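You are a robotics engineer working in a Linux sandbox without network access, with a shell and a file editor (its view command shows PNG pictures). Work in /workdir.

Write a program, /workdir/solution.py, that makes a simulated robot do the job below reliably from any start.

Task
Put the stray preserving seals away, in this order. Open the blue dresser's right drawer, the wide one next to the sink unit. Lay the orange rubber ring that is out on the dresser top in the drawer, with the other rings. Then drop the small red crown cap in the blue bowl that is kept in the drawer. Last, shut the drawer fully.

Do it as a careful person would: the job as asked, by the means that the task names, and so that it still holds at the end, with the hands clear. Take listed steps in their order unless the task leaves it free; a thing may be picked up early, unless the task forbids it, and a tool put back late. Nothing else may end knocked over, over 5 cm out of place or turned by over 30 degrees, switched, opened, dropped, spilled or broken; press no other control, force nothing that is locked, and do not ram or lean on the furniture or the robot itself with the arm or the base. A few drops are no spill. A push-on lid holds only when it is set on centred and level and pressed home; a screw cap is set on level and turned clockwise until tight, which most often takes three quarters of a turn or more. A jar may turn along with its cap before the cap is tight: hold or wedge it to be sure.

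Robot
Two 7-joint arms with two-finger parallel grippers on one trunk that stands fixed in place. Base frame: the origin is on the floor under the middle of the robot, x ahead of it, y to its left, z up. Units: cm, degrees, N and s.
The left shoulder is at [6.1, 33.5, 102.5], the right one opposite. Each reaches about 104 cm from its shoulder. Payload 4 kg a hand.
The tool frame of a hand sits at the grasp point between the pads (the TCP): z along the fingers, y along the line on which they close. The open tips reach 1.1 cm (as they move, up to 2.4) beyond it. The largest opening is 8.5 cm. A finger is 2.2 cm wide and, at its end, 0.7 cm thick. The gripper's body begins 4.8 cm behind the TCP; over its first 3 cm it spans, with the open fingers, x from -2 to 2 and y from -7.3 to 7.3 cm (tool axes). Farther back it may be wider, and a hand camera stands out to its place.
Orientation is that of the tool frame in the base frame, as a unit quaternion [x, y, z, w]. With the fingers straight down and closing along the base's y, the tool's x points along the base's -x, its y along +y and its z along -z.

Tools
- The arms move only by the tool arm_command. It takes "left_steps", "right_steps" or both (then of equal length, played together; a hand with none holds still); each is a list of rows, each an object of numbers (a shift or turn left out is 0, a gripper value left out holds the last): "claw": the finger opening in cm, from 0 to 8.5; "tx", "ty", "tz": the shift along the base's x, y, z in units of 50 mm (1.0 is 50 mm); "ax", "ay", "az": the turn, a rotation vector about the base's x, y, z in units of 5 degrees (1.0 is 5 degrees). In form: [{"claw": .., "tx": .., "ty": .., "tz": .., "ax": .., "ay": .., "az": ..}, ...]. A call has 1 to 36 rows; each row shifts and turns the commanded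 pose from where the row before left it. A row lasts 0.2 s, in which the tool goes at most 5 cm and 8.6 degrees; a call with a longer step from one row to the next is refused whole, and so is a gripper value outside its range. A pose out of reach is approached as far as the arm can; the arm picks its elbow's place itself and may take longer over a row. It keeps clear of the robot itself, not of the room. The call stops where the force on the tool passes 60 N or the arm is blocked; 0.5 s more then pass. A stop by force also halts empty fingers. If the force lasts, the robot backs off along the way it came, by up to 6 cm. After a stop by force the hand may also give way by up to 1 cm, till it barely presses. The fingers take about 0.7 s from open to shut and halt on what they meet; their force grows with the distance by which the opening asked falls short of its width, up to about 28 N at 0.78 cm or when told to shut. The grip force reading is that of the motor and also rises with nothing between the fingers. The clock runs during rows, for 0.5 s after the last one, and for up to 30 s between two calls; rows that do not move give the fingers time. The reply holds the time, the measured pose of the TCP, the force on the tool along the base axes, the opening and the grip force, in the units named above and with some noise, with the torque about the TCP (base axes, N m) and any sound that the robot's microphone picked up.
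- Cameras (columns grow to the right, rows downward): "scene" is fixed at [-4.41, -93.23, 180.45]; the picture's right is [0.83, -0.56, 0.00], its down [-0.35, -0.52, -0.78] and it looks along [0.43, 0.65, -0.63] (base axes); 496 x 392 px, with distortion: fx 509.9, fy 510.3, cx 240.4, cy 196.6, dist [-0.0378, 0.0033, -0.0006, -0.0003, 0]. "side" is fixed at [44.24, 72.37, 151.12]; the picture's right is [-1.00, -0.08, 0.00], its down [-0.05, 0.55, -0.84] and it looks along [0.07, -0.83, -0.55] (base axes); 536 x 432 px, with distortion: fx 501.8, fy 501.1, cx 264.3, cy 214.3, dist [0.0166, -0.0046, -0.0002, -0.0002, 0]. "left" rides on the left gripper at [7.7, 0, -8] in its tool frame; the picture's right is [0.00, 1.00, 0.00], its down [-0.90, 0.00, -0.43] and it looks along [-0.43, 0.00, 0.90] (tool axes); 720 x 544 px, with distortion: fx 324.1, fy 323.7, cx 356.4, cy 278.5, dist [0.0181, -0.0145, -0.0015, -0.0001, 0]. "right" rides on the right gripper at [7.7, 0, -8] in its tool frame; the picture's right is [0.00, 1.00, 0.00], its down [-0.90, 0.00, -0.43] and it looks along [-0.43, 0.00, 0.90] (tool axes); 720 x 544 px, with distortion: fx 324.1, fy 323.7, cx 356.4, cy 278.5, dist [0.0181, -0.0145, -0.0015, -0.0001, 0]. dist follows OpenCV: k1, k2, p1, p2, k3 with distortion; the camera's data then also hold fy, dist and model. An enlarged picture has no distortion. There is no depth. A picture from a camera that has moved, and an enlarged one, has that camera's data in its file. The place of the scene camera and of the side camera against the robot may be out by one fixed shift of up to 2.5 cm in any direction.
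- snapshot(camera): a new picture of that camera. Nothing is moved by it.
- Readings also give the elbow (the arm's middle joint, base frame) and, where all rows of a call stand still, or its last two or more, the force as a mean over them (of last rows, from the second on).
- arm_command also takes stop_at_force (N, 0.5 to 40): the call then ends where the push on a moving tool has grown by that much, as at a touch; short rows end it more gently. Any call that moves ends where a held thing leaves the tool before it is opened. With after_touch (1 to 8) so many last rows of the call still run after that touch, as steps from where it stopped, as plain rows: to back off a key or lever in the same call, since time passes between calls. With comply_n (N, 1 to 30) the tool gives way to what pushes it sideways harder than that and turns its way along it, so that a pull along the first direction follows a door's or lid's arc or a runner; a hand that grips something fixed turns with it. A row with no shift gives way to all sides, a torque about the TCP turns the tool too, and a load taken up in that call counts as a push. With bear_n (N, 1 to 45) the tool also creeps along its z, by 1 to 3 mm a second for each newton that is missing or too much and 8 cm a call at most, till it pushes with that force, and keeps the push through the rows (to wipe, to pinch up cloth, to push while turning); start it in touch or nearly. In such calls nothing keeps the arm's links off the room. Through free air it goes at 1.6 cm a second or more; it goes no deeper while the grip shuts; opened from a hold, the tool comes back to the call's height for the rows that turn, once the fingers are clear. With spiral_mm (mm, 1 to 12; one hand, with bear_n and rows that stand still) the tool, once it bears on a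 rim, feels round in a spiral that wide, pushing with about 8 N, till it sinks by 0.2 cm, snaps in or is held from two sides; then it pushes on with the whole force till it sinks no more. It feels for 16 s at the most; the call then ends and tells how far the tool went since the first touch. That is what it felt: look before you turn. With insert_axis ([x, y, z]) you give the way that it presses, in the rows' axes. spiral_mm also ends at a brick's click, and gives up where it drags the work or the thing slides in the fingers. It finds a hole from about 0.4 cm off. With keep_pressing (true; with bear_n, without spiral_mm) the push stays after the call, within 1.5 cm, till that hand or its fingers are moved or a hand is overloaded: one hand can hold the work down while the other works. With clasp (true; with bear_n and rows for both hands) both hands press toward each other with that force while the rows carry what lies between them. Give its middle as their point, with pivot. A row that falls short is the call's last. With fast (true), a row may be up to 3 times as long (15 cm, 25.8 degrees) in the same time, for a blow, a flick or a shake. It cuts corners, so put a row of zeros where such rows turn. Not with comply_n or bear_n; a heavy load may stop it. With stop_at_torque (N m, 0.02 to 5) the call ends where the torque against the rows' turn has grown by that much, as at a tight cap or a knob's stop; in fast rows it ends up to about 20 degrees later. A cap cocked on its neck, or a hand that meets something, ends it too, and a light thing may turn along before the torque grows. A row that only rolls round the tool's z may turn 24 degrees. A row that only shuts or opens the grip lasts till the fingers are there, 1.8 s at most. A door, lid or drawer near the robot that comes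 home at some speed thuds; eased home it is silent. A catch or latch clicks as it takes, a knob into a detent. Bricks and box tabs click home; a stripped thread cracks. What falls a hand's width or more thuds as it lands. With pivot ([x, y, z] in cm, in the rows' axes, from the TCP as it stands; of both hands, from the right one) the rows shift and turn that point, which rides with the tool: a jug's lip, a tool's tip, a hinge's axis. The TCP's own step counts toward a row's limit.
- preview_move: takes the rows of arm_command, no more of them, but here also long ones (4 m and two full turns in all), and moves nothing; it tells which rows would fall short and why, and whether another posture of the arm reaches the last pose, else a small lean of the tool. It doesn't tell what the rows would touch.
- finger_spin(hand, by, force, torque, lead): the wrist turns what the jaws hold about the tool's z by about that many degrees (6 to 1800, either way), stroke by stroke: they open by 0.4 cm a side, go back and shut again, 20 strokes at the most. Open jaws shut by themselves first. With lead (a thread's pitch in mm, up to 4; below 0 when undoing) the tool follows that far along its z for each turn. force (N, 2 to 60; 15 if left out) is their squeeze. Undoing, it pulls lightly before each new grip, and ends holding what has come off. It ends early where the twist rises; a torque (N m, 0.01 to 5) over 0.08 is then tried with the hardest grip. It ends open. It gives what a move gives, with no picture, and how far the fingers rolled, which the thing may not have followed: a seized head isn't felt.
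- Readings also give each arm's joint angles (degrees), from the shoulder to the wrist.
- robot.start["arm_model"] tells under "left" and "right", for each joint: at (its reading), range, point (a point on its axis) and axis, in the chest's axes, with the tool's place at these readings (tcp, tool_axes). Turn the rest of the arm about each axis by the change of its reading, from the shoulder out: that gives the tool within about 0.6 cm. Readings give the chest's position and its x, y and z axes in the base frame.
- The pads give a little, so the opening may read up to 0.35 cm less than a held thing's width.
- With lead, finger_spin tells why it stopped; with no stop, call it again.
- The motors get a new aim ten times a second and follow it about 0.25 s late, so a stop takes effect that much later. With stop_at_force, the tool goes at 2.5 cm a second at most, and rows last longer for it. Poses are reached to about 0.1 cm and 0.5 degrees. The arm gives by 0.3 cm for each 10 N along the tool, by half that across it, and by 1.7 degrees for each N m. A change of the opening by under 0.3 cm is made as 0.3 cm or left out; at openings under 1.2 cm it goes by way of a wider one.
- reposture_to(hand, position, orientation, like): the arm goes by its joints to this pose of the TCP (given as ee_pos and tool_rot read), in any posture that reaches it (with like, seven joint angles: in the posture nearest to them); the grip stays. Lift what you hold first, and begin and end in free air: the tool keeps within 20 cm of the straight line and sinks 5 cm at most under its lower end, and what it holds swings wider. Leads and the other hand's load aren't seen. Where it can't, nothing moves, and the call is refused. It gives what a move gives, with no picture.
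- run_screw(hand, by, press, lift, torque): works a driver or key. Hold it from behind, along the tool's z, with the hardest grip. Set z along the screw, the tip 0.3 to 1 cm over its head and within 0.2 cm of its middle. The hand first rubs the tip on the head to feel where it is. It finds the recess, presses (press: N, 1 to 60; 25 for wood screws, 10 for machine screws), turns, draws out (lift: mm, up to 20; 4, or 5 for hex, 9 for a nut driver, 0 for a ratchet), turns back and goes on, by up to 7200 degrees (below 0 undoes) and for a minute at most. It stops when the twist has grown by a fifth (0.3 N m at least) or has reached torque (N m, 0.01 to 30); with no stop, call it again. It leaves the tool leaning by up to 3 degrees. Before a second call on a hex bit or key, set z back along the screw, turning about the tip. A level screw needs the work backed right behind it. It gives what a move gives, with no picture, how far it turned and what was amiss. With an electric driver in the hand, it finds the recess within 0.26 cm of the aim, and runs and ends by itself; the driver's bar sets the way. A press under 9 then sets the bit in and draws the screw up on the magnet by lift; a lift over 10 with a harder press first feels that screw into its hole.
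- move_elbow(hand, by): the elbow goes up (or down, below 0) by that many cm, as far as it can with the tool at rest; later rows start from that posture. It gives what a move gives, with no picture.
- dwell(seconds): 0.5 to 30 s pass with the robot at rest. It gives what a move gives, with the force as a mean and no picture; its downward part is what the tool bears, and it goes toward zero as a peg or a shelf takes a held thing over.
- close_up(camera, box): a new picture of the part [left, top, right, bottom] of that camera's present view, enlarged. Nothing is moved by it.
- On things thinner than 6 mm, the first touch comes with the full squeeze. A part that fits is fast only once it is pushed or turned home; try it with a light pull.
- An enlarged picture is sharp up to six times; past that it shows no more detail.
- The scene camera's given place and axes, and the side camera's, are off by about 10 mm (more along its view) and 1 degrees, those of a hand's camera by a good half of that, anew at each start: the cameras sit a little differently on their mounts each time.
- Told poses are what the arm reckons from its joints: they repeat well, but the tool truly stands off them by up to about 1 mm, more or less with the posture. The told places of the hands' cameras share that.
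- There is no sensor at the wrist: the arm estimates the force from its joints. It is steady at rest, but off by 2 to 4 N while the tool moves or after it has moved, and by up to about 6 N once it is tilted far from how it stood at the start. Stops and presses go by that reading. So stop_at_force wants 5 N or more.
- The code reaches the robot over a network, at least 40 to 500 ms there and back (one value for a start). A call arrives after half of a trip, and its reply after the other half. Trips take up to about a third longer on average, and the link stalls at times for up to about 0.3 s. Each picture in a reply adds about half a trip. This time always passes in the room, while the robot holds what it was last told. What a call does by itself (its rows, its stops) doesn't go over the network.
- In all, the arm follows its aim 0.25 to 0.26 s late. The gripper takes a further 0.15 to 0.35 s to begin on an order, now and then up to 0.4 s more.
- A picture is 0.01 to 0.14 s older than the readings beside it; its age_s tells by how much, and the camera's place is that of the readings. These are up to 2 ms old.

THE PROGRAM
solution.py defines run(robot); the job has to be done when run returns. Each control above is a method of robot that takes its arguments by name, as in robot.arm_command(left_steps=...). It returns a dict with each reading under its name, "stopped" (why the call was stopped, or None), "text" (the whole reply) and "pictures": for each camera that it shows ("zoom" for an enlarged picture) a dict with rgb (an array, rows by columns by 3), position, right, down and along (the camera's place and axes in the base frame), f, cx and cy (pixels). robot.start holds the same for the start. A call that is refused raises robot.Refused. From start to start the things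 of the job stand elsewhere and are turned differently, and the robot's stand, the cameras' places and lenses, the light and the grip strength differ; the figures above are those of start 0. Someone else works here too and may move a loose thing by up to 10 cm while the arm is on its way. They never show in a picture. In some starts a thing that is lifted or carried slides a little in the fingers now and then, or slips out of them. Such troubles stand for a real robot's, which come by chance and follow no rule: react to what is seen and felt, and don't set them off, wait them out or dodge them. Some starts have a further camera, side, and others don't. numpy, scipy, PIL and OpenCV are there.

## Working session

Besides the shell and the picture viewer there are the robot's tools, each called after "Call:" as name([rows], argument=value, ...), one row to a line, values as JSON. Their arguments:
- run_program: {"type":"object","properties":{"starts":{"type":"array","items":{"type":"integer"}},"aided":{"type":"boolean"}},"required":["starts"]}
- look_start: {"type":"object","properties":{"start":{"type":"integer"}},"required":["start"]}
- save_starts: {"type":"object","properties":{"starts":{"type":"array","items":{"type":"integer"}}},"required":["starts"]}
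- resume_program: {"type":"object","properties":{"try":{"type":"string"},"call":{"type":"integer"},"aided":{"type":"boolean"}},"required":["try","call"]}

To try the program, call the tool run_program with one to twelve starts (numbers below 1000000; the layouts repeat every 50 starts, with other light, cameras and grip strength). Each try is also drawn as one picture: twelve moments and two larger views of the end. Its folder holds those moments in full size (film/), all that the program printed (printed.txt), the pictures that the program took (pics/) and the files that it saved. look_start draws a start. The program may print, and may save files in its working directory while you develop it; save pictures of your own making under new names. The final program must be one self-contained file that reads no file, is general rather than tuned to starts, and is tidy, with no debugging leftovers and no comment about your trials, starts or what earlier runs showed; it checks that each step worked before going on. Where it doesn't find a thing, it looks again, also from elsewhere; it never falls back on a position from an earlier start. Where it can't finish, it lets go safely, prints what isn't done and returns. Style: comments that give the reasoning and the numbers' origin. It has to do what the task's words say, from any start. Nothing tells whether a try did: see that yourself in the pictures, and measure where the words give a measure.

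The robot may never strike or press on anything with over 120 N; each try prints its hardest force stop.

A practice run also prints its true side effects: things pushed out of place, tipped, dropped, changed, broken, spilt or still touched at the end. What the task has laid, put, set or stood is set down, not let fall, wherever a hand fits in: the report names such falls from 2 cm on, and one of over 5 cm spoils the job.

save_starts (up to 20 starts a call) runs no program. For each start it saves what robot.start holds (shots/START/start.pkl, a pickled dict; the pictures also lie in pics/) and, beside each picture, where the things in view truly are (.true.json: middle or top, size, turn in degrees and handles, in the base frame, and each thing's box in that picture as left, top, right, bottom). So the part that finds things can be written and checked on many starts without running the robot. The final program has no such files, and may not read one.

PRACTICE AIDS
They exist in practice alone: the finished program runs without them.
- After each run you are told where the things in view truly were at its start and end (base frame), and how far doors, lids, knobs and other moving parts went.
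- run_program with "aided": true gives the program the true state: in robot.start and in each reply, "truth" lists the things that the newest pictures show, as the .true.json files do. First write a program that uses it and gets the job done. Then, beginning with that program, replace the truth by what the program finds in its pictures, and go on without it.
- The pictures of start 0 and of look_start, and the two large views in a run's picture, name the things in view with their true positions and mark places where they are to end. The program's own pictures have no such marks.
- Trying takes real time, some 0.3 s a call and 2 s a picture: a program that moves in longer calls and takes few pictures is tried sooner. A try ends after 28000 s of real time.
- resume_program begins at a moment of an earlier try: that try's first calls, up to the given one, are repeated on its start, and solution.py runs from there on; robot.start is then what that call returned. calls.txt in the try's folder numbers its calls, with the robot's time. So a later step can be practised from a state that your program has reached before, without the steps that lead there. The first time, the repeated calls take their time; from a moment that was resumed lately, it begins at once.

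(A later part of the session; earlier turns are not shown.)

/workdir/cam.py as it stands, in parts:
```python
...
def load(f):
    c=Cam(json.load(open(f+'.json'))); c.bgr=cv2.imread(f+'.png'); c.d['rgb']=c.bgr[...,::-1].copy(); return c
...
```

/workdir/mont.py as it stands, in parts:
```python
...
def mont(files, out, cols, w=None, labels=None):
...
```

```bash
cd /workdir; cat src/20_camera.py src/30_body.py src/40_eyes_aided.py
```

```text
# ----------------------------------------------------------------------------
# Cameras
# ----------------------------------------------------------------------------

def sample(image, pixels):
    """Bilinear values of an image at (..., 2) pixels; NaN outside of it."""
    rows, cols = pixels[..., 1], pixels[..., 0]
    return map_coordinates(image, [rows, cols], order=1, cval=np.nan)


class View:
    """One picture, with its camera's place in the base frame.

    `error` is the mount's error: a shift (cm) and a turn (degrees) in camera axes.
    """

    def __init__(self, picture, error=(0.0,) * 6):
        self.picture = picture
        self.rgb = np.asarray(picture["rgb"], np.float32)
        self.focal = np.array([picture["f"], picture.get("fy", picture["f"])])
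        self.centre = np.array([picture["cx"], picture["cy"]])
        self.dist = np.array(picture.get("dist", np.zeros(5)), float)
        self.told_axes = np.array([picture[k] for k in ("right", "down", "along")]).T
        self.position = picture["position"] + self.told_axes @ error[:3]
        self.axes = self.told_axes @ turn(error[3:])
        # Logarithms make contrasts the same in dim and in bright light; the 12
        # keeps the grain of near-black pixels from counting as contrast.
        self.log_rgb = np.log(cv2.GaussianBlur(self.rgb, (0, 0), 0.8) + 12)
        self.light = self.log_rgb.mean(axis=2)
        self.grey = cv2.GaussianBlur(self.rgb.mean(axis=2), (0, 0), 0.8)

    def pixels_of(self, local):
        """Pixels of points in camera axes; far off the picture for those out of sight."""
        depth = np.maximum(local[..., 2], 1e-3)
        x, y = local[..., 0] / depth, local[..., 1] / depth
        k1, k2, p1, p2, k3 = self.dist
        r2 = np.minimum(x * x + y * y, 3.0)  # the lens model folds back farther out
        gain = 1 + r2 * (k1 + r2 * (k2 + r2 * k3))
        bent = np.stack([x * gain + 2 * p1 * x * y + p2 * (r2 + 2 * x * x),
                         y * gain + 2 * p2 * x * y + p1 * (r2 + 2 * y * y)], -1)
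        return np.where(r2[..., None] < 3.0, bent * self.focal + self.centre, -1e4)

    def project(self, points):
        return self.pixels_of((points - self.position) @ self.axes)


def nearest_edges(grey, darker, brighter, reach):
    """Find, for model edges, the picture's edge within `reach` pixels across each.

    An edge point is given by two pixels, one just on its darker side and one just
    on its brighter side. Returns the edge pixels, the unit normals and which were found.
    """
    middle = (darker + brighter) / 2
    normal = unit(brighter - darker)
    steps = np.arange(-reach - 1, reach + 1.1, 0.5)
    profile = sample(grey, middle[:, None] + steps[:, None] * normal[:, None])
    rise = np.nan_to_num(profile[:, 4:] - profile[:, :-4], nan=0.0)  # over 2 pixels
    best = rise.argmax(axis=1)
    inner = np.clip(best, 1, rise.shape[1] - 2)
    before, peak, after = (rise[np.arange(len(rise)), inner + k] for k in (-1, 0, 1))
    between = 0.5 * (before - after) / np.minimum(before - 2 * peak + after, -1e-6)
    offset = steps[inner + 2] + 0.5 * np.clip(between, -1, 1)
    return middle + offset[:, None] * normal, normal, (best == inner) & (peak > 3)
# ----------------------------------------------------------------------------
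# Moving the robot
# ----------------------------------------------------------------------------

UP = np.array([0.0, 0.0, 1.0])


class Body:
    """The robot's controls, with planning and with a check on each move."""

    def __init__(self, robot):
        self.robot = robot
        self.reading = robot.start
        self.arms = {side: Arm(side, robot.start) for side in SIDES}
        self.dresser = None
        self.parked = {}      # a posture out of the way for each arm
        self.active = None    # the arm that is not parked

    def joints(self, side):
        return np.array(self.reading[f"{side}_joint angles"])

    def opening(self, side):
        return self.reading[f"{side}_opening"]

    def force(self, side):
        return np.array(self.reading[f"{side}_wrist_force"])

    def pose(self, side):
        axes = Rotation.from_quat(self.reading[f"{side}_tool_rot"]).as_matrix()
        return make_pose(axes, self.reading[f"{side}_ee_pos"])

    def tips(self, side):
        """The middle between the finger tips, in dresser coordinates."""
        tip = [0, 0, tip_length(self.opening(side))]
        return self.dresser.to_local(transform(self.pose(side), tip))

    def send(self, side, rows, **options):
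        """Play rows, 36 to a call; returns why the robot stopped, or None."""
        for k in range(0, len(rows), 36):
            self.reading = self.robot.arm_command(**{f"{side}_steps": rows[k:k + 36]}, **options)
            dbg(self, side, options)
            if self.reading["stopped"]:
                return self.reading["stopped"]
        return None

    def rows_to(self, side, goal, speed):
        shift, spin = pose_steps(self.pose(side), goal)
        # A row lasts 0.2 s, and counts in units of 5 cm and 5 degrees.
        count = int(max(np.linalg.norm(shift) / (0.2 * speed), np.linalg.norm(spin) / 5)) + 1
        row = np.r_[shift, spin] / 5 / count
        return [dict(zip(("tx", "ty", "tz", "ax", "ay", "az"), row.tolist()))] * count

    def go(self, side, goal, speed=12.0):
        """Move in a straight line. The arm may fall short silently, so that is checked."""
        for _ in range(2):
            stopped = self.send(side, self.rows_to(side, goal, speed))
            shift, spin = pose_steps(self.pose(side), goal)
            if np.linalg.norm(shift) < 0.5 and np.linalg.norm(spin) < 2.5:
                return
            if stopped:
                break
        raise Trouble(f"the {side} hand fell {np.linalg.norm(shift):.1f} cm short ({stopped})")

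    def feel(self, side, shift, force=6.0, speed=1.0):
        """Shift slowly till something is touched; returns whether it was.

        A stop comes 0.25 s late, so 1 cm/s keeps the push near 15 N at 0.3 cm per 10 N.
        """
        rows = self.rows_to(side, shifted(self.pose(side), shift), speed)
        return self.send(side, rows, stop_at_force=force) is not None

    def grip(self, side, opening):
        """Set the fingers, and return the opening that they come to."""
        self.send(side, [{"claw": float(opening)}])
        return self.opening(side)

    def space(self, side, hand, other_posture):
        others = self.arms[OTHER[side]].all_balls(other_posture)
        return Space(self.arms[side], self.dresser, others, hand)

    def path_to(self, side, posture, other_posture):
        hand = hand_balls(self.opening(side), True)
        return self.space(side, hand, other_posture).find_path(self.joints(side), posture)

    def travel(self, side, path):
        """Go through postures. Hops of 40 degrees at most keep the arm on the planned line."""
        for start, goal in zip(path, path[1:]):
            hops = int(np.abs(goal - start).max() / 40) + 1
            for posture in np.linspace(start, goal, hops + 1)[1:]:
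                self.hop(side, posture)

    def hop(self, side, posture, splits=2):
        if np.abs(posture - self.joints(side)).max() < 0.5:
            return
        pose = self.arms[side].forward(posture[None])[0][0]
        try:
            self.reading = self.robot.reposture_to(
                hand=side, position=pose[:3, 3].tolist(), like=posture.tolist(),
                orientation=Rotation.from_matrix(pose[:3, :3]).as_quat().tolist())
        except self.robot.Refused as refusal:
            print('REFUSED', refusal, np.round(posture))
            if splits == 0:
                raise Trouble(f"the {side} arm refused a posture ({refusal})") from refusal
            self.hop(side, (self.joints(side) + posture) / 2, splits - 1)
            self.hop(side, posture, splits - 1)
        dbg(self, side, 'hop err %.1f' % np.abs(posture - self.joints(side)).max())
        if self.reading["stopped"]:
            raise Trouble(f"the {side} arm was stopped ({self.reading['stopped']})")

    def rank(self, ways, opening, from_here=False):
        """Rate ways, cheapest first, till those left cannot beat the best one."""
        ways = sorted(ways, key=lambda way: way.cost)
        hand, rated = hand_balls(opening, False), []
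        for k in range(0, len(ways), 120):
            if rated and rated[0][0] < ways[k].cost + 1.0:
                break
            for side in SIDES:
                own = [way for way in ways[k:k + 120] if way.side == side]
                other = self.parked.get(OTHER[side], self.joints(OTHER[side]))
                if own:
                    space = self.space(side, hand, other)
                    rated += rate_ways(space, own, self.joints(side), from_here)
            rated.sort(key=lambda entry: entry[0])
        return rated

    def begin(self, rated, what):
        """Bring an arm to the first pose of the best way that it can get to."""
        for cost, way, posture in rated[:6]:
            self.park(OTHER[way.side])
            path = self.path_to(way.side, posture, self.joints(OTHER[way.side]))
            print('PLAN', what, way.side, round(cost, 2), way.note, np.round(posture), path and len(path))
            if path:
                self.travel(way.side, path)
                self.go(way.side, way.poses[0])
                return way
        raise Trouble(f"no clear way to {what}")

    def choose_parking(self):
        """Find each arm a place beside its shoulder, high and away from the work."""
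        for side, sign in zip(SIDES, (1, -1)):
            ways = [Way(side, [pose, pose], cost=abs(out - 62) / 10 + abs(ahead - 18) / 10)
                    for ahead, out, spin in itertools.product((2, 10, 18, 26), (50, 56, 62, 68),
                                                              (-90, 0, 90, 180))
                    for pose in [make_pose(turn([0, 0, spin]) @ np.diag([-1.0, 1.0, -1.0]),
                                           [ahead, sign * out, 114])]]
            rated = self.rank(ways, FULL_OPENING)
            if not rated:
                raise Trouble(f"no room to park the {side} arm")
            self.parked[side] = rated[0][2]

    def park(self, side):
        if np.abs(self.joints(side) - self.parked[side]).max() > 5:
            path = self.path_to(side, self.parked[side], self.joints(OTHER[side]))
            if not path:
                raise Trouble(f"no clear way to park the {side} arm")
            self.travel(side, path)


class Eyes:
    def __init__(self, body):
        self.body = body; self.truth = body.robot.start['truth']; self.n = 0
    def snapshot(self, side):
        r = self.body.robot.snapshot(camera=side); self.truth = r['truth']; self.n += 1
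        d = self.body.dresser
        rec = dict(side=side, picture=r['pictures'].get(side), pose=self.body.pose(side), opening=self.body.opening(side), truth=r['truth'], place=d.place.copy(), drawn=d.drawn)
        if rec['picture'] is not None:
            import pickle; pickle.dump(rec, open('view%02d.pkl' % self.n, 'wb'))
        print('SNAP', self.n, [t['now'] for t in r['truth'] if t['name'] == 'dresser right drawer' and 'now' in t],
              [(t['name'][:5], np.round(d.to_local(t['centre']), 1).tolist(), t['tilt']) for t in r['truth'] if t['name'] == 'red crown cap' or (t['name'] == 'rubber jar ring' and t['centre'][2] > 74.2)])
    def find_dresser(self):
        d = [t for t in self.truth if t['name'] == 'dresser right drawer' and 'axis' in t][0]
        a = unit(-np.array(d['axis'])); o = np.array(d['handles'][0]) + 1.5 * a
        return Dresser(o[0], o[1], np.degrees(np.arctan2(a[1], a[0])))
    def refine_dresser(self, view): pass
    def things(self, name): return [self.body.dresser.to_local(t['centre']) for t in self.truth if t['name'] == name]
    def find_ring(self, view): return np.r_[[p for p in self.things('rubber jar ring') if p[2] > 85][0][:2], TOP_Z]
    def find_cap(self, view): return np.r_[self.things('red crown cap')[0][:2], TOP_Z]
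    def find_bowl(self, view): return np.r_[self.things('kernel bowl')[0][:2], BOWL_FLOOR_Z]
    def free_spots(self, view):
        d = self.body.dresser.drawn
        rings = np.array([p for p in self.things('rubber jar ring') if p[2] < 80]); clips = np.array(self.things('jar spring clip')); bowl = self.things('kernel bowl')
        print('CONTENTS rings', np.round(rings[:, :2] + [d, 0], 1).tolist(), 'bowl', np.round(np.array(bowl)[:, :2] + [d, 0], 1).tolist() if bowl else None, 'clips', np.round(clips[:, :2] + [d, 0], 1).tolist())
        out = []
        for x in np.arange(-d + 2.9 + 5.6, -6.5, 1):
            for y in np.arange(-18, 18.1, 1):
                p = np.array([x, y]); r = np.linalg.norm(rings[:, :2] - p, axis=1).min()
                if r > 10 and np.linalg.norm(clips[:, :2] - p, axis=1).min() > 8 and all(np.linalg.norm(b[:2] - p) > 13 for b in bowl):
                    out.append((np.array([x, y, FLOOR_Z]), (r - 10) / 3))
        out.sort(key=lambda s: s[1]); keep = []
        for s in out:
            if all(np.linalg.norm(s[0] - k[0]) > 3 for k in keep): keep.append(s)
        return keep[:5]
```

```bash
cd /workdir; cat src/50_job.py src/90_dbg.py; cat cal3.py; cat cam.py tab.py mont.py; ls; ls runs
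```

```text
# ----------------------------------------------------------------------------
# The job
# ----------------------------------------------------------------------------

RAIL_OPENING = 3.2    # 1 cm of play on either side of the rail
RING_OPENING = 3.2    # the same around the ring's wall
CAP_OPENING = 5.2     # and around the cap
FIRST_PULL = 8.5     # makes a gap in which the shut fingers have 2 cm on either side
HOVER = 5.0           # the last look is taken from this far back along the fingers
CARRY_Z = TOP_Z + 3   # things are carried low, so that one that slips hardly falls
HEADINGS = (0, -15, 15, -30, 30, -45, 45)


def widest_opening(dresser):
    """How far to open: 1.2 cm short of the end stop, or of the robot's own plate."""
    rail = np.linspace([-RAIL_DEPTH, -FRONT_HALF, RAIL_Z], [-RAIL_DEPTH, FRONT_HALF, RAIL_Z], 110)
    plate = np.array(PLATE)
    for drawn in np.arange(0, TRAVEL - 1.2, 0.25):
        ahead = dresser.to_base(rail - [drawn, 0, 0])
        if box_distance(ahead, plate[::2], plate[1::2]).min() < 1.2:
            break
    return float(drawn)


class Job:
    def __init__(self, robot):
        self.body = Body(robot)
        self.eyes = Eyes(self.body)
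        self.dresser = None

    # -- looking -------------------------------------------------------------

    def look(self, target, lean, distance, what, heading=0):
        """Aim a hand camera at a local point, with the hand held about as asked."""
        ways = []
        tilt = np.radians(CAMERA_TILT)
        for side, more, aside, farther in itertools.product(SIDES, (0, -8, 8), HEADINGS, (0, -5, 5)):
            axes = self.dresser.hand_axes(lean + more, heading + aside)
            back = CAMERA_AT + (distance + farther) * np.array([-np.sin(tilt), 0, np.cos(tilt)])
            pose = make_pose(axes, self.dresser.to_base(target) - axes @ back)
            cost = abs(more) / 12 + abs(aside) / 15 + abs(farther) / 8
            ways.append(Way(side, [pose, pose], cost=cost, note=(more, aside, farther)))
        way = self.body.begin(self.body.rank(ways, FULL_OPENING), f"look at {what}")
        return self.eyes.snapshot(way.side)

    def look_at_top(self, y=5.0, heading=0):
        # Aimed at the front edge, the whole top lies in the picture's upper half,
        # which the fingers do not hide.
        return self.look([-3, y, TOP_UNDER_Z], 60, 40, "the dresser top", heading)

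    def look_in_drawer(self, y=0.0, lean=15):
        # For the same reason this is aimed at the drawer's front wall.
        return self.look([4 - self.dresser.drawn, y, FLOOR_Z], lean, 36, "the drawer")

    def find_dresser(self):
        self.dresser = self.body.dresser = self.eyes.find_dresser()
        self.body.choose_parking()
        self.eyes.refine_dresser(self.look_at_top())

    # -- the drawer ----------------------------------------------------------

    def pull_rail(self):
        """Pinch the rail from above and below, and draw the drawer out a hand's width.

        The rail has no gap behind it, so the fingers have to lie level. A level hand
        would soon back into the robot's plate, which is why this pull is short.
        """
        body, dresser = self.body, self.dresser
        inward, start = dresser.inward, dresser.drawn
        ways = []
        for side, y, lean, heading, roll in itertools.product(
                SIDES, range(-21, 22, 7), (90, 82, 75), HEADINGS + (-54, 54), (-90, 90)):
            axes = dresser.hand_axes(lean, heading, roll)
            corner = FINGER_HALF * abs(axes[:, 0] @ inward) + (RAIL_OPENING / 2 + 0.7) * abs(axes[:, 1] @ inward)
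            held = dresser.tip_pose([-start - corner - 0.3, y, RAIL_Z + 0.7 * axes[2, 2]], axes, RAIL_OPENING)
            out = shifted(held, (start - FIRST_PULL) * inward)
            poses = [shifted(held, -4.5 * inward), held, out, shifted(out, -2.6 * inward)]
            ways.append(Way(side, poses, [start, start, FIRST_PULL, FIRST_PULL],
                            abs(heading) / 40 + abs(y) / 25 + (90 - lean) / 7, (corner, y, lean, heading, roll)))
        way = body.begin(body.rank(ways, RAIL_OPENING), "the drawer's rail")
        side = way.side
        body.grip(side, RAIL_OPENING)
        self.eyes.snapshot(side)
        body.go(side, shifted(way.poses[1], -1.2 * inward))
        if not body.feel(side, 3.0 * inward):
            raise Trouble("the drawer's front was not where it was seen")
        print('FRONT', body.tips(side)[0] + way.note[0])
        body.go(side, shifted(body.pose(side), -0.35 * inward))
        body.grip(side, 0)
        held = body.pose(side)
        body.go(side, shifted(held, (start - FIRST_PULL) * inward), speed=5)
        dresser.drawn = FIRST_PULL
        body.grip(side, RAIL_OPENING)
        body.go(side, shifted(body.pose(side), -2.6 * inward))

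    def pull_front(self):
        """Hook the shut fingers behind the drawer's front, from above, and draw it wide."""
        body, dresser = self.body, self.dresser
        inward, start, wide = dresser.inward, dresser.drawn, widest_opening(dresser)
        ways = []
        for side, y, lean, heading, roll in itertools.product(
                SIDES, range(-16, 17, 8), (10, 20, 30), (0, -20, 20, -45, 45), (0, 180)):
            axes = dresser.hand_axes(lean, heading, roll)
            # 2.8 cm under the front's upper edge is still 2 cm over the bowl's rim.
            depth = 2.0
            behind = FRONT_THICK + FINGER_HALF + depth * (axes[:, 2] @ inward) / -axes[2, 2]
            hooked = dresser.tip_pose([behind + 0.8 - start, y, FRONT_TOP_Z - depth], axes, 0)
            out = shifted(hooked, (start - wide - 0.8) * inward)
            poses = [shifted(hooked, -6 * axes[:, 2]), hooked, out,
                     shifted(out, 1.5 * inward - 6 * axes[:, 2])]
            ways.append(Way(side, poses, [start, start, wide, wide],
                            abs(y) / 20 + abs(lean - 20) / 30 + abs(heading) / 150, (y, lean, heading, roll)))
        way = body.begin(body.rank(ways, 0), "the drawer's front")
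        side = way.side
        body.grip(side, 0)
        self.eyes.snapshot(side)
        body.go(side, way.poses[1], speed=4)
        body.go(side, way.poses[2], speed=5)
        body.go(side, shifted(body.pose(side), 1.5 * inward))
        body.go(side, way.poses[3])
        dresser.drawn = wide
        print('WIDE', wide)
        body.grip(side, FULL_OPENING)

    def push_front(self, until):
        """Push the drawer in with the shut finger tips, till it is `until` cm out."""
        body, dresser = self.body, self.dresser
        inward, start = dresser.inward, dresser.drawn
        ways = []
        for side, y, lean, heading, roll in itertools.product(
                SIDES, range(-18, 19, 9), (20, 35, 50, 65), (0, -30, 30, -60, 60), (0, 180)):
            axes = dresser.hand_axes(lean, heading, roll)
            corner = FINGER_HALF * abs(axes[:, 0] @ inward) + 0.7 * abs(axes[:, 1] @ inward)
            touching = dresser.tip_pose([-start - corner, y, FRONT_TOP_Z - 3], axes, 0)
            home = shifted(touching, (start - until) * inward)
            poses = [shifted(touching, 5 * UP - 2.5 * inward), shifted(touching, -2.5 * inward),
                     touching, home, shifted(home, -5 * inward)]
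            ways.append(Way(side, poses, [start, start, start, until, until],
                            abs(y) / 20 + abs(lean - 50) / 30 + abs(heading) / 60, (corner, y, lean, heading, roll)))
        way = body.begin(body.rank(ways, 0), "push the drawer")
        side = way.side
        body.grip(side, 0)
        body.go(side, way.poses[1])
        if until > 0:
            body.go(side, way.poses[3], speed=5)
        else:
            body.go(side, shifted(way.poses[3], -1.5 * inward), speed=5)
            body.feel(side, 3 * inward, force=12)
            print('SHUT AT', body.tips(side)[0] + way.note[0])
        dresser.drawn = until
        body.go(side, way.poses[4])
        body.grip(side, FULL_OPENING)

    # -- picking up and setting down -----------------------------------------

    def pinch_pose(self, point, lean, heading, opening):
        """The pose whose lowest finger corners stand on a surface, around a local point.

        A leaning pad meets a flat thing only with a triangle at its lower corner;
        the middle of that triangle, at half the thing's height, is put on the point.
        """
        sin, cos = np.sin(np.radians(lean)), np.cos(np.radians(lean))
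        middle = (min(0.3 * cos / max(sin, 1e-3), 2 * FINGER_HALF * cos) - 0.3 * sin / cos) / 2
        ahead = np.array([np.cos(np.radians(heading)), np.sin(np.radians(heading)), 0])
        tip = point + (FINGER_HALF * cos - middle) * ahead + FINGER_HALF * sin * UP
        return self.dresser.tip_pose(tip, self.dresser.hand_axes(lean, heading), opening)

    def ring_pose(self, centre, wall, lean, heading):
        """Pinch the ring's left (+1) or right (-1) wall, where the jaws cross it squarely."""
        left = np.array([-np.sin(np.radians(heading)), np.cos(np.radians(heading)), 0])
        return self.pinch_pose(centre + wall * RING_RADIUS * left, lean, heading, RING_THICK)

    def at_height(self, pose, z, lean=0):
        """The pose raised till the finger tips are at height z."""
        return shifted(pose, (z - transform(pose, [0, 0, tip_length(0)])[2]) * UP)

    def pinch(self, side, pose, opening, width):
        """From the hover, go down around a thing, feel the surface and shut the fingers."""
        body = self.body
        longer = (tip_length(width) - tip_length(opening)) * pose[:3, 2]
        body.go(side, shifted(pose, longer + 0.7 * UP), speed=6)
        touched = body.feel(side, -1.4 * UP)
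        print('TOUCH', touched, np.round(body.pose(side)[:3, 3] - pose[:3, 3] - longer, 2))
        # The tips come forward as they shut; this keeps them 0.5 mm off the surface.
        body.go(side, shifted(body.pose(side), 0.05 * UP - longer))
        self.eyes.snapshot(side)
        return body.grip(side, 0)

    def ring_ways(self, centre, spots, leans):
        ways = []
        for wall, lean, heading in itertools.product((-1, 1), leans, HEADINGS):
            grasp = self.ring_pose(centre, wall, lean, heading)
            hover = shifted(grasp, -HOVER * grasp[:3, 2])
            lifted = shifted(hover, 0)
            for (spot, price), swing in itertools.product(spots, (0, -30, 30)):
                laid = self.ring_pose(spot, wall, lean, heading + swing)
                over = self.at_height(laid, CARRY_Z + 1)
                away = shifted(laid, 12 * UP) if spot[2] < TOP_Z else shifted(laid, -HOVER * laid[:3, 2])
                cost = price + lean / 30 + abs(heading) / 45 + abs(swing) / 60
                ways += [Way(side, [hover, grasp, lifted, over, laid, away], None, cost, (wall, lean, heading, swing, spot))
                         for side in SIDES]
        return ways

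    def move_ring(self, way):
        body, side = self.body, way.side
        body.grip(side, RING_OPENING)
        self.eyes.snapshot(side)
        print('GRIP', self.pinch(side, way.poses[1], RING_OPENING, RING_THICK))
        body.go(side, shifted(body.pose(side), 1.5 * UP), speed=5)
        body.go(side, way.poses[2], speed=6)
        self.eyes.snapshot(side)
        body.go(side, way.poses[3], speed=10)
        self.eyes.snapshot(side)
        body.robot.snapshot(camera='scene')
        body.go(side, shifted(way.poses[4], 0.8 * UP), speed=8)
        self.eyes.snapshot(side)
        print('SET', body.feel(side, -1.5 * UP), np.round(body.pose(side)[:3, 3] - way.poses[4][:3, 3], 2))
        body.go(side, shifted(body.pose(side), 0.1 * UP))
        body.grip(side, 2.4)
        body.go(side, shifted(body.pose(side), 2 * UP), speed=6)
        body.go(side, way.poses[5])
        self.eyes.snapshot(side)
        body.grip(side, FULL_OPENING)

    def lay_ring(self):
        body = self.body
        spots = self.eyes.free_spots(self.look_in_drawer())
        centre = self.eyes.find_ring(self.look_at_top())
        rated = body.rank(self.ring_ways(centre, spots, (0, 10, 20)), RING_OPENING)
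        if not rated or rated[0][0] > 7:
            stages = [(np.array([x, y, TOP_Z]), abs(y - centre[1]) / 20 + (x - 5) / 5) for x in (5,) for y in range(-10, 31, 10)]
            self.move_ring(body.begin(body.rank(self.ring_ways(centre, stages, (20, 30, 40, 50, 57)), RING_OPENING), "the ring"))
            centre = self.eyes.find_ring(self.look_at_top())
            rated = body.rank(self.ring_ways(centre, spots, (0, 10, 20, 30)), RING_OPENING)
        self.move_ring(body.begin(rated, "the ring"))

    def drop_cap(self):
        body, dresser = self.body, self.dresser
        bowl = self.eyes.find_bowl(self.look_in_drawer())
        centre = self.eyes.find_cap(self.look_at_top())
        ways = []
        for lean, heading in itertools.product((0, 10, 20, 30, 40, 50, 57), HEADINGS):
            grasp = self.pinch_pose(centre, lean, heading, 2 * CAP_RADIUS)
            hover = shifted(grasp, -HOVER * grasp[:3, 2])
            for end_lean, swing, short in itertools.product((30, 45, 58), (0, -30, 30), (0, 2, 3.5)):
                point = bowl + [-short, 0, 0.7 + 0.4 * short + max(0, end_lean - 30) / 25]
                low = self.pinch_pose(point, end_lean, heading + swing, 2 * CAP_RADIUS)
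                along = low[:3, 2]
                outside = shifted(low, along * 8 / along[2])
                over = self.at_height(shifted(outside, -2 * dresser.inward), CARRY_Z + 1)
                cost = lean / 25 + abs(heading) / 45 + abs(swing) / 60 + short / 1.5 + (end_lean - 30) / 25
                ways += [Way(side, [hover, grasp, hover, over, outside, low], None, cost, (lean, heading, end_lean, swing, short)) for side in SIDES]
        way = body.begin(body.rank(ways, CAP_OPENING), "the cap")
        side = way.side
        body.grip(side, CAP_OPENING)
        self.eyes.snapshot(side)
        print('GRIP', self.pinch(side, way.poses[1], CAP_OPENING, 2 * CAP_RADIUS))
        body.go(side, shifted(body.pose(side), 1.5 * UP), speed=5)
        body.go(side, way.poses[2], speed=6)
        self.eyes.snapshot(side)
        body.go(side, way.poses[3], speed=10)
        body.go(side, way.poses[4], speed=10)
        self.eyes.snapshot(side)
        body.go(side, way.poses[5], speed=6)
        self.eyes.snapshot(side)
        body.grip(side, 4.2)
        body.go(side, way.poses[4])
        self.eyes.snapshot(side)
        body.go(side, way.poses[3])
        body.grip(side, FULL_OPENING)


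def run(robot):
    job = Job(robot)
    job.find_dresser()
    job.pull_rail()
    job.pull_front()
    job.lay_ring()
    job.drop_cap()
    job.look_in_drawer()
    job.push_front(14)
    job.push_front(0)
    job.look_at_top()


def dbg(body, side, extra):
    r = body.reading
    t = body.tips(side) if body.dresser else 0
    F = body.force(side) @ body.dresser.frame[:3, :3]
    sound = [v for k, v in r.items() if 'sound' in k or 'heard' in k]
    print(f"  t{r['time']:.0f} {side[0]} tip", np.round(t, 2).tolist(), 'F', np.round(F, 1).tolist(), 'o', r[side + '_opening'], r[side + '_gripper_force'],
          'q', np.round(body.joints(side)).astype(int).tolist(), extra or '', (r['stopped'] or '')[:110], sound or '')
exec(open('src/00_head.py').read()); exec(open('src/20_camera.py').read())
import pickle, os, json
from scipy.sparse import lil_matrix
np.set_printoptions(precision=2,suppress=True,linewidth=150)
def segs(m):
    y,toe,near,far,tip,rear,ny=m; y=4.255; toe=0
    Y=lambda z:y+toe*z
    return [([near,Y(-2.2)+ny,-2.2],[near,Y(.4)+ny,.4],[1,0,0],12),([far,Y(-2.2),-2.2],[far,Y(.4),.4],[-1,0,0],12),
            ([-.5,Y(tip),tip],[.5,Y(tip),tip],[0,0,1],10),([near,Y(rear)+.25,rear],[near,Y(rear)+.55,rear],[0,0,1],4)]
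def model(m):
    P=[];T=[];B=[];G=[]
    for s in(-1,1):
        k=np.array([1,s,1])
        for g,(a,b,n,c) in enumerate(segs(m)):
            P+=list(np.linspace(a,b,c)*k); T+=[unit(np.subtract(b,a))*k]*c; B+=[n]*c; G+=[g]*c
    return np.array(P),np.array(T),np.array(B,float),np.array(G)
data=[]
for s in sorted(int(x) for x in os.listdir('shots')):
    d=pickle.load(open(f'shots/{s}/start.pkl','rb'))
    for h in('left','right'):
        v=View(d['pictures'][h]); p=np.array(d[h+'_ee_pos']); R=Rotation.from_quat(d[h+'_tool_rot']).as_matrix()
        data.append((s,h,v,R.T@v.axes,(p-v.position)@v.axes))
def px(x,P,e): return x[2].pixels_of((P@x[3]+x[4]-e[:3])@turn(e[3:]))
def cn(x,M,e):
    P,T,B,G=M; c=px(x,P,e); t=unit(px(x,P+.05*T,e)-c); n=np.c_[-t[:,1],t[:,0]]; n*=np.sign(np.sum(n*(px(x,P+.05*B,e)-c),1))[:,None]; return c,n
m=np.array([4.25,0,1.1,-1.1,1.1,-2.65,0]); M=model(m); es=[]
for x in data:
    c,n=cn(x,M,np.zeros(6)); v=x[2]
    g=np.arange(-1.5,1.51,.125); S=np.array(list(itertools.product(g,g,g)))
    cc=v.pixels_of((M[0]@x[3]+x[4])[None]-S[:,None]); sc=np.nan_to_num(np.clip(sample(v.light,cc+2.5*n)-sample(v.light,cc-2.5*n),-.4,.4)).mean(1)
    es.append(np.r_[S[sc.argmax()],0,0,0])
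es=np.array(es)
for reach in(6,4,3,3):
    M=model(m); obs=[]
    for x,e in zip(data,es):
        c,n=cn(x,M,e); obs.append(nearest_edges(x[2].grey,c-n,c+n,reach))
    def f(z):
        P=model(z[:7])[0]; E=z[7:].reshape(-1,6)
        return np.concatenate([np.r_[np.sum((px(x,P,e)-o[0])*o[1],1)*o[2],e[:3]/.5,e[3:]/.5] for x,e,o in zip(data,E,obs)])
    K=len(M[0])+6; sp=lil_matrix((K*len(data),7+6*len(data))); sp[:,:7]=1
    for i in range(len(data)): sp[i*K:(i+1)*K,7+6*i:13+6*i]=1
    r=least_squares(f,np.r_[m,es.ravel()],jac_sparsity=sp,loss='soft_l1',f_scale=1,x_scale='jac',max_nfev=60); m=r.x[:7]; es=r.x[7:].reshape(-1,6)
    ok=np.array([o[2] for o in obs]); res=r.fun.reshape(-1,K)[:,:-6]
    print(np.round(m,3).tolist(),es.mean(0),es.std(0),ok.mean(),ok.mean(1).min(),[round(res[:,M[3]==g][ok[:,M[3]==g]].std(),2) for g in range(4)],[round(ok[:,M[3]==g].mean(),2) for g in range(4)])
print(np.percentile(np.linalg.norm(es[:,:3],axis=1),[0,10,50,90,100]))
pickle.dump({x[:2]:e for x,e in zip(data,es)},open('es.pkl','wb'))
import numpy as np, cv2, json
from scipy.spatial.transform import Rotation as Rot
class Cam:
    def __init__(s,d):
        s.d=d; s.p=np.array(d['position'],float)
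        M=np.array([d['right'],d['down'],d['along']],float); u,_,vt=np.linalg.svd(M); s.R=u@vt
        s.K=np.array([[d['f'],0,d['cx']],[0,d.get('fy',d['f']),d['cy']],[0,0,1.]]); s.dist=np.array(d.get('dist',[0]*5),float)
    def proj(s,P):
        Q=(np.atleast_2d(P)-s.p)@s.R.T
        return cv2.projectPoints(Q,np.zeros(3),np.zeros(3),s.K,s.dist)[0].reshape(-1,2)
    def ray(s,uv):
        n=cv2.undistortPoints(np.array(uv,float).reshape(-1,1,2),s.K,s.dist).reshape(-1,2)
        r=np.c_[n,np.ones(len(n))]@s.R
        return r/np.linalg.norm(r,axis=1,keepdims=True)
    def on_z(s,uv,z):
        r=s.ray(uv); return s.p+r*((z-s.p[2])/r[:,2])[:,None]
def load(f):
    c=Cam(json.load(open(f+'.json'))); c.bgr=cv2.imread(f+'.png'); c.d['rgb']=c.bgr[...,::-1].copy(); return c
def tri(obs):
    A=np.zeros((3,3));b=np.zeros(3)
    for c,uv in obs:
        r=c.ray(uv)[0]; M=np.eye(3)-np.outer(r,r); A+=M; b+=M@c.p
    P=np.linalg.solve(A,b); return P,[round(float(np.linalg.norm(c.proj(P)[0]-uv)),1) for c,uv in obs]
def crop(f,box,k,out=None,grid=10):
    im=cv2.imread(f) if isinstance(f,str) else f
    l,t,r,b=box; im=cv2.resize(im[t:b,l:r],None,fx=k,fy=k,interpolation=cv2.INTER_CUBIC)
    for x in range((l//grid+1)*grid,r,grid):
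        X=int((x-l+.5)*k); cv2.line(im,(X,0),(X,6),(0,255,255),1); cv2.putText(im,str(x),(X-10,16),0,.33,(0,255,255),1)
    for y in range((t//grid+1)*grid,b,grid):
        Y=int((y-t+.5)*k); cv2.line(im,(0,Y),(6,Y),(0,255,255),1); cv2.putText(im,str(y),(8,Y+3),0,.33,(0,255,255),1)
    if out: cv2.imwrite(out,im)
    return im
import pickle, json, glob, sys, os, numpy as np
def truth(s):
    th={}
    for f in glob.glob(f'shots/{s}/pics/*.true.json'):
        for t in json.load(open(f))['things']:
            th[t['name']]=t
    return th
if __name__=='__main__':
  for s in sorted(int(x) for x in os.listdir('shots')):
    d=pickle.load(open(f'shots/{s}/start.pkl','rb'))
    th=truth(s)
    dr=th['dresser right drawer']; h=np.array(dr['handles'][0]); a=-np.array(dr['axis']); a/=np.linalg.norm(a); l=np.array([-a[1],a[0],0])
    f=lambda p:np.round([(np.array(p)-h)@a,(np.array(p)-h)@l],1).tolist()
    print(s,len(d['pictures']),'h',h[:2],'yaw',round(np.degrees(np.arctan2(a[1],a[0]))),'rob',f([0,0,0]),'L',f(d['left_ee_pos']),d['left_ee_pos'][2],'R',f(d['right_ee_pos']),d['right_ee_pos'][2],'ring',f(th['rubber jar ring']['centre']),'cap',f(th['red crown cap']['centre']),th['red crown cap']['tilt'],[ (n[:8],f(t['centre'])) for n,t in th.items() if n not in('dresser right drawer','rubber jar ring','red crown cap') and 'trig' not in n], np.round(d['left_tool_rot'],1), np.round(d['right_tool_rot'],1))
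import sys, cv2, numpy as np
def mont(files, out, cols, w=None, labels=None):
    ims=[cv2.imread(f) if isinstance(f,str) else f for f in files]
    w=w or ims[0].shape[1]
    h=int(w*ims[0].shape[0]/ims[0].shape[1])
    ims=[cv2.resize(i,(w,h),interpolation=cv2.INTER_AREA if i.shape[1]>w else cv2.INTER_CUBIC) for i in ims]
    for k,i in enumerate(ims):
        l=labels[k] if labels else (files[k][-28:] if isinstance(files[k],str) else str(k))
        cv2.putText(i,str(l),(4,14),0,0.45,(0,0,0),3);cv2.putText(i,str(l),(4,14),0,0.45,(0,255,255),1)
    while len(ims)%cols: ims.append(np.zeros_like(ims[0]))
    cv2.imwrite(out,np.vstack([np.hstack(ims[i:i+cols]) for i in range(0,len(ims),cols)]))
if __name__=='__main__':
    mont(sys.argv[4:],sys.argv[1],int(sys.argv[2]),int(sys.argv[3]))
cal1.py
cal2.py
cal3.py
cal4.py
cam.py
es.pkl
ex1.py
ex2.py
ex3.py
fake.py
mk.sh
mont.py
pics
runs
shots
solution.py
src
start0
tab.py
v
xlib.py
004_start2
005_start2
006_start2
007_start2
008_start0
```

```bash
cd /workdir; ls runs/008_start0 runs/008_start0/pics | head -100; grep -E "SNAP|PLAN|CONTENTS" runs/008_start0/printed.txt | cut -c1-200; cat fake.py
```

```text
runs/008_start0:
calls.txt
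film
film.png
pics
printed.txt
solution.py
view01.pkl
view02.pkl
view03.pkl
view04.pkl
view05.pkl
view06.pkl
view07.pkl
view08.pkl
view09.pkl
view10.pkl
view11.pkl
view12.pkl
view13.pkl
view14.pkl
view15.pkl
view16.pkl
view17.pkl
view18.pkl
view19.pkl
view20.pkl
view21.pkl
view22.pkl
view23.pkl
view24.pkl
view25.pkl
view26.pkl
view27.pkl
view28.pkl

runs/008_start0/pics:
000_left.json
000_left.png
000_right.json
000_right.png
000_scene.json
000_scene.png
000_side.json
000_side.png
014_right.json
014_right.png
029_right.json
029_right.png
057_left.json
057_left.png
075_right.json
075_right.png
080_right.json
080_right.png
096_left.json
096_left.png
101_left.json
101_left.png
105_left.json
105_left.png
108_left.json
108_left.png
109_scene.json
109_scene.png
111_left.json
111_left.png
118_left.json
118_left.png
131_right.json
131_right.png
144_left.json
144_left.png
148_left.json
148_left.png
153_left.json
153_left.png
155_left.json
155_left.png
156_scene.json
156_scene.png
158_left.json
158_left.png
164_left.json
164_left.png
170_left.json
170_left.png
175_left.json
175_left.png
182_left.json
182_left.png
187_left.json
187_left.png
191_left.json
191_left.png
194_left.json
194_left.png
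196_left.json
196_left.png
200_left.json
PLAN look at the dresser top right 1.19 (0, 0, 0) [ 17.  22. -71. 120. -95. -82.  54.] 2
SNAP 1 [0.0] [('rubbe', [22.8, 18.0, 89.3], 0), ('red c', [13.1, 6.5, 89.3], 0)]
PLAN the drawer's rail right 3.64 (np.float64(0.7778174593052024), -7, 90, 45, 90) [-24.  94. -11. 110.  67. -88. 116.] 4
SNAP 2 [0.0] [('rubbe', [22.8, 18.0, 89.3], 0), ('red c', [13.1, 6.5, 89.3], 0)]
PLAN the drawer's front left 4.75 (0, 10, 0, 0) [ 24.  62. -52.  50.  54.  79. 117.] 3
SNAP 3 [8.42] [('rubbe', [22.8, 18.0, 89.3], 0), ('red c', [13.1, 6.5, 89.3], 0)]
PLAN look at the drawer right 0.83 (0, 0, 0) [  6.  14. -46. 108.  26.  55. -64.] 2
SNAP 4 [29.67] [('rubbe', [22.8, 18.0, 89.3], 0), ('red c', [13.1, 6.5, 89.3], 0)]
CONTENTS rings [[14.9, 4.9], [22.4, 12.4], [27.0, 2.6]] bowl [[26.9, -15.5]] clips [[8.1, -10.6], [15.5, -7.6], [11.6, -11.0], [14.4, -10.7], [8.0, -14.9], [10.3, -14.7], [15.6, -14.7], [11.3, -18.6]]
PLAN look at the dresser top right 0.44 (0, 0, 0) [  33.   13.  -46.  120.   80.   69. -123.] 2
SNAP 5 [29.67] [('rubbe', [22.8, 18.0, 89.3], 0), ('red c', [13.1, 6.5, 89.3], 0)]
PLAN the ring left 2.26 (1, 40, 0, 0, array([ 5., 20., 89.])) [ 48.  67.  81.  64. -78.  54.  19.] 5
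SNAP 6 [29.67] [('rubbe', [22.8, 18.0, 89.3], 0), ('red c', [13.1, 6.5, 89.3], 0)]
SNAP 7 [29.67] [('rubbe', [22.8, 18.0, 89.3], 0), ('red c', [13.1, 6.5, 89.3], 0)]
SNAP 8 [29.67] [('rubbe', [19.8, 18.2, 93.0], 0), ('red c', [13.1, 6.5, 89.3], 0)]
SNAP 9 [29.67] [('rubbe', [5.3, 20.2, 92.6], 0), ('red c', [13.1, 6.5, 89.3], 0)]
SNAP 10 [29.67] [('rubbe', [5.4, 20.3, 90.1], 0), ('red c', [13.1, 6.5, 89.3], 0)]
SNAP 11 [29.67] [('rubbe', [5.5, 20.3, 89.3], 0), ('red c', [13.1, 6.5, 89.3], 0)]
PLAN look at the dresser top right 1.16 (0, 0, 0) [ 17.  22. -71. 120. -95. -82.  54.] 2
SNAP 12 [29.67] [('rubbe', [5.5, 20.3, 89.3], 0), ('red c', [13.1, 6.5, 89.3], 0)]
PLAN the ring left 1.76 (-1, 10, 0, 0, array([-17.5,  17. ,  73.6])) [ 34.  50.  28.  47. -19.  77. -15.] 2
SNAP 13 [29.67] [('rubbe', [5.5, 20.3, 89.3], 0), ('red c', [13.1, 6.5, 89.3], 0)]
SNAP 14 [29.67] [('rubbe', [5.5, 20.3, 89.3], 0), ('red c', [13.1, 6.5, 89.3], 0)]
SNAP 15 [29.67] [('rubbe', [4.5, 20.1, 94.1], 2), ('red c', [13.1, 6.5, 89.3], 0)]
SNAP 16 [29.67] [('rubbe', [-17.7, 16.9, 93.0], 2), ('red c', [13.1, 6.5, 89.3], 0)]
SNAP 17 [29.67] [('rubbe', [-17.5, 16.8, 74.6], 3), ('red c', [13.1, 6.5, 89.3], 0)]
SNAP 18 [29.67] [('red c', [13.1, 6.5, 89.3], 0)]
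PLAN look at the drawer left 0.38 (0, 0, 0) [ 58.  27.  -2.  83.  15.  63. -66.] 2
SNAP 19 [29.67] [('red c', [13.1, 6.5, 89.3], 0)]
PLAN look at the dresser top left 1.05 (-8, 0, 0) [  53.   17.  -20.   98.   64.   64. -101.] 2
SNAP 20 [29.67] [('red c', [13.1, 6.5, 89.3], 0)]
PLAN the cap left 2.53 (30, 0, 45, 0, 0) [ 21.  57. -38.  47.  56.  65. -55.] 2
SNAP 21 [29.67] [('red c', [13.1, 6.5, 89.3], 0)]
SNAP 22 [29.67] [('red c', [13.1, 6.5, 89.3], 0)]
SNAP 23 [29.67] [('red c', [10.6, 6.6, 93.4], 0)]
SNAP 24 [29.67] [('red c', [-12.0, -15.5, 83.8], 15)]
SNAP 25 [29.67] [('red c', [-4.0, -15.3, 75.9], 15)]
SNAP 26 [29.67] [('red c', [-4.3, -15.4, 74.3], 0)]
PLAN look at the drawer left 0.27 (0, 0, 0) [ 35.  33. -42.  81.  38.  71. -83.] 2
SNAP 27 [29.67] [('red c', [-4.3, -15.4, 74.3], 0)]
PLAN push the drawer left 1.29 (np.float64(0.9010672487178912), 0, 35, 0, 180) [  52.   45.  -48.  108.   75.   72. -140.] 2
PLAN push the drawer left 0.17 (np.float64(0.7070663706551933), 0, 50, 0, 180) [  49.   49.  -32.  105.   94.   67. -139.] 2
PLAN look at the dresser top left 0.27 (0, 0, 0) [  51.   22.  -34.  107.   79.   74. -121.] 2
SNAP 28 [-0.0] [('red c', [25.4, -15.5, 74.3], 0)]
"""kinematic stand-in for the robot, to test the planner on all layouts"""
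import sys, pickle, time, io, contextlib, numpy as np
from tab import truth
G={}; exec(open('solution.py').read(),G); globals().update({k:v for k,v in G.items() if not k.startswith('__')})
class Fake:
    class Refused(Exception): pass
    def __init__(s,n):
        s.start=pickle.load(open(f'shots/{n}/start.pkl','rb')); th=truth(n); s.th=th
        s.arms={k:Arm(k,s.start) for k in SIDES}; s.q={k:np.array(s.start[k+'_joint angles']) for k in SIDES}; s.o={k:8.5 for k in SIDES}
        s.start['truth']=list(th.values()); s.calls=0
    def read(s,stopped=None):
        r=dict(stopped=stopped,time=0,pictures={}); s.calls+=1
        for k in SIDES:
            P=s.arms[k].forward(s.q[k][None])[0][0]
            r.update({k+'_ee_pos':P[:3,3],k+'_tool_rot':Rotation.from_matrix(P[:3,:3]).as_quat(),k+'_opening':s.o[k],k+'_gripper_force':0,k+'_wrist_force':[0,0,0],k+'_joint angles':s.q[k].copy()})
        return r
    def snapshot(s,camera):
        d=s.job.dresser; T=list(s.th.values())
        f=lambda n,x,y,z:dict(name=n,centre=d.to_base([x-d.drawn,y,z]),tilt=0)
        T+=[f('rubber jar ring',*p,73.9) for p in((13.6,4.9),(25.7,2.6),(21,12.4),(28,18.5))]+[f('kernel bowl',24.8,-13.4,75.7)]+[f('jar spring clip',*p,74) for p in((6.7,-10.6),(6.7,-15),(10,-18.6),(13,-10.7),(14,-7.6),(14,-15))]
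        return dict(truth=T,pictures={})
    def reposture_to(s,hand,position,orientation,like): s.q[hand]=np.array(like); return s.read()
    def arm_command(s,stop_at_force=None,**k):
        (h,rows),=k.items(); h=h[:-6]; a=s.arms[h]; P=a.forward(s.q[h][None])[0][0]
        if stop_at_force: rows=rows[:len(rows)//2]
        for r in rows:
            if 'claw' in r:
                if r['claw']==2.4: s.th['rubber jar ring']['centre']=s.job.dresser.to_base(s.way.note[4]+[0,0,.3])
                s.o[h]=r['claw']; continue
            P=make_pose(turn([5*r[c] for c in('ax','ay','az')])@P[:3,:3],P[:3,3]+[5*r[c] for c in('tx','ty','tz')])
            s.q[h]=a.solve(s.q[h][None],P[None],2)[0][0]
        return s.read('touch' if stop_at_force else None)
oldinit=Job.__init__; oldb=Body.begin
def init(j,r): oldinit(j,r); r.job=j
def beg(b,*a): w=oldb(b,*a); b.robot.way=w; return w
Job.__init__=init; Body.begin=beg
for n in map(int,sys.argv[2:]):
    r=Fake(n); t=time.time(); out=io.StringIO()
    try:
        with contextlib.redirect_stdout(out): run(r)
        res='ok'
    except Trouble as e: res='TROUBLE '+str(e)
    L=[l for l in out.getvalue().split('\n') if l.startswith('PLAN')]
    if sys.argv[1]=='v': print('\n'.join(l.replace('np.float64','').replace('array','') for l in L))
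    import re
    print(n,res,'%.0fs'%(time.time()-t),r.calls,'calls',' '.join(re.search(r'(left|right) ([\d.]+)',l).group(1)[0]+re.search(r'(left|right) ([\d.]+)',l).group(2)[:3]+('*' if not l.endswith(' 2') else '') for l in L),flush=True)
```

```bash
cd /workdir; cat > vm.py <<'E'
import sys,pickle,cv2
from mont import mont
d=sys.argv[1]; cols=int(sys.argv[2]); w=int(sys.argv[3]); ns=sys.argv[4:]
ims=[pickle.load(open(f'{d}/view{int(n):02d}.pkl','rb'))['picture']['rgb'][...,::-1].copy() for n in ns]
mont(ims,'v/m1.png',cols,w,ns)
E
python vm.py runs/008_start0 2 720 1 4 5 6
```

```text
(no output)
```

View /workdir/v/m1.png

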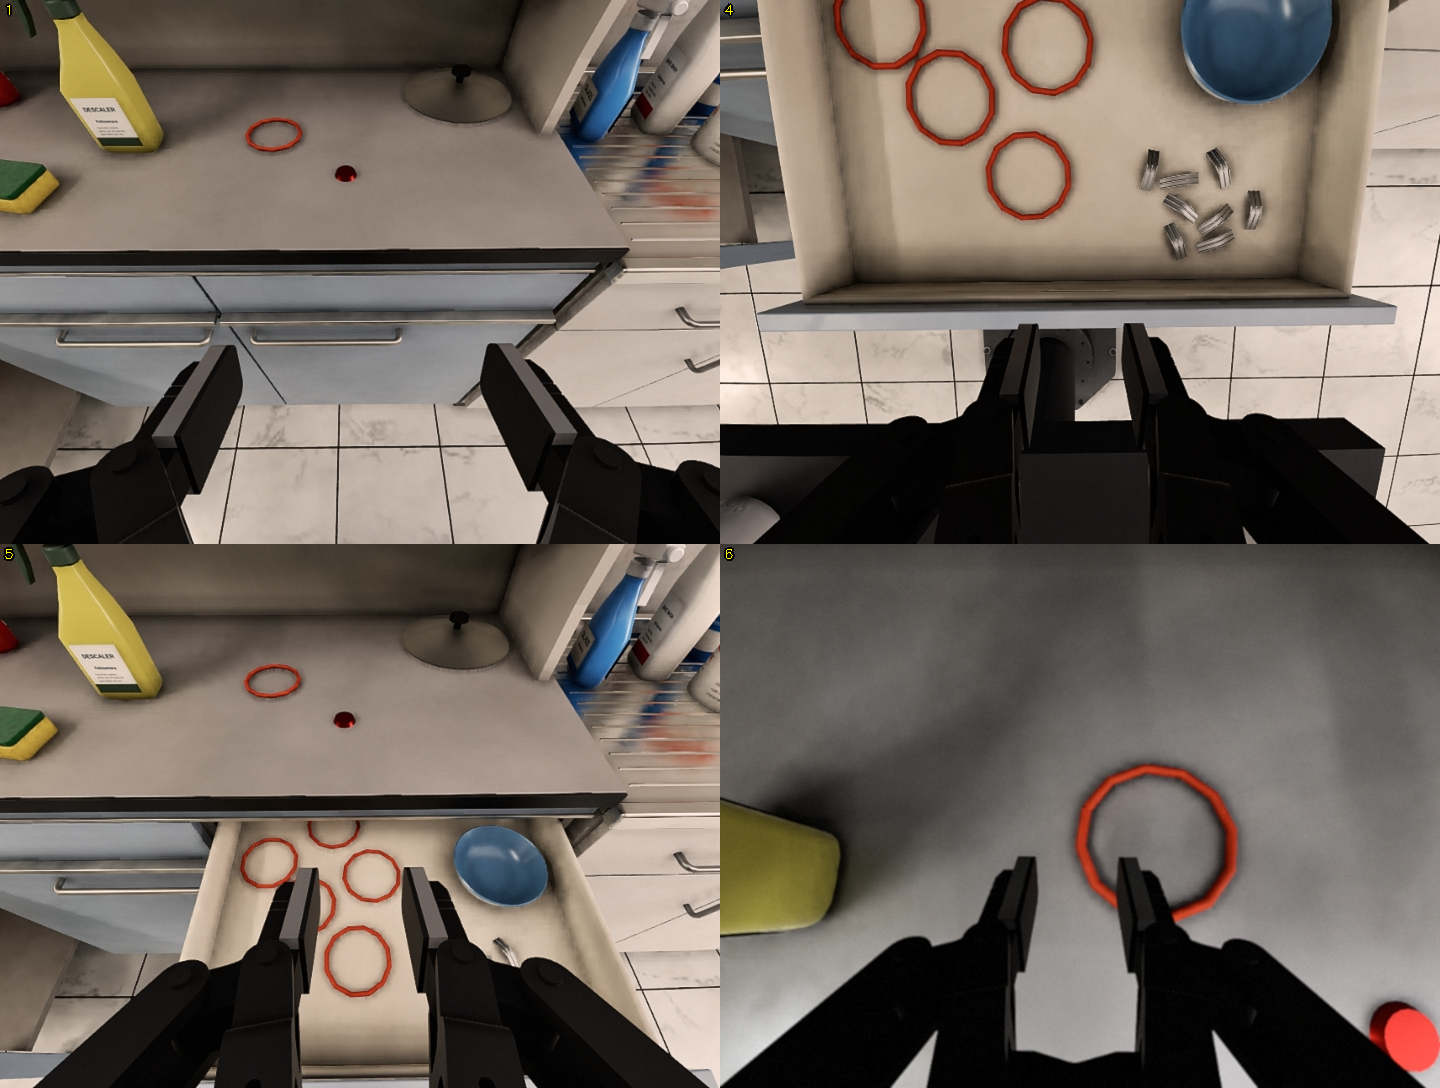

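```bash
cd /workdir; python vm.py runs/008_start0 4 440 2 3 7 8 9 13 16 17 18 19 21 22 23 24 25 26 27 28 20 15
```

```text
(no output)
```

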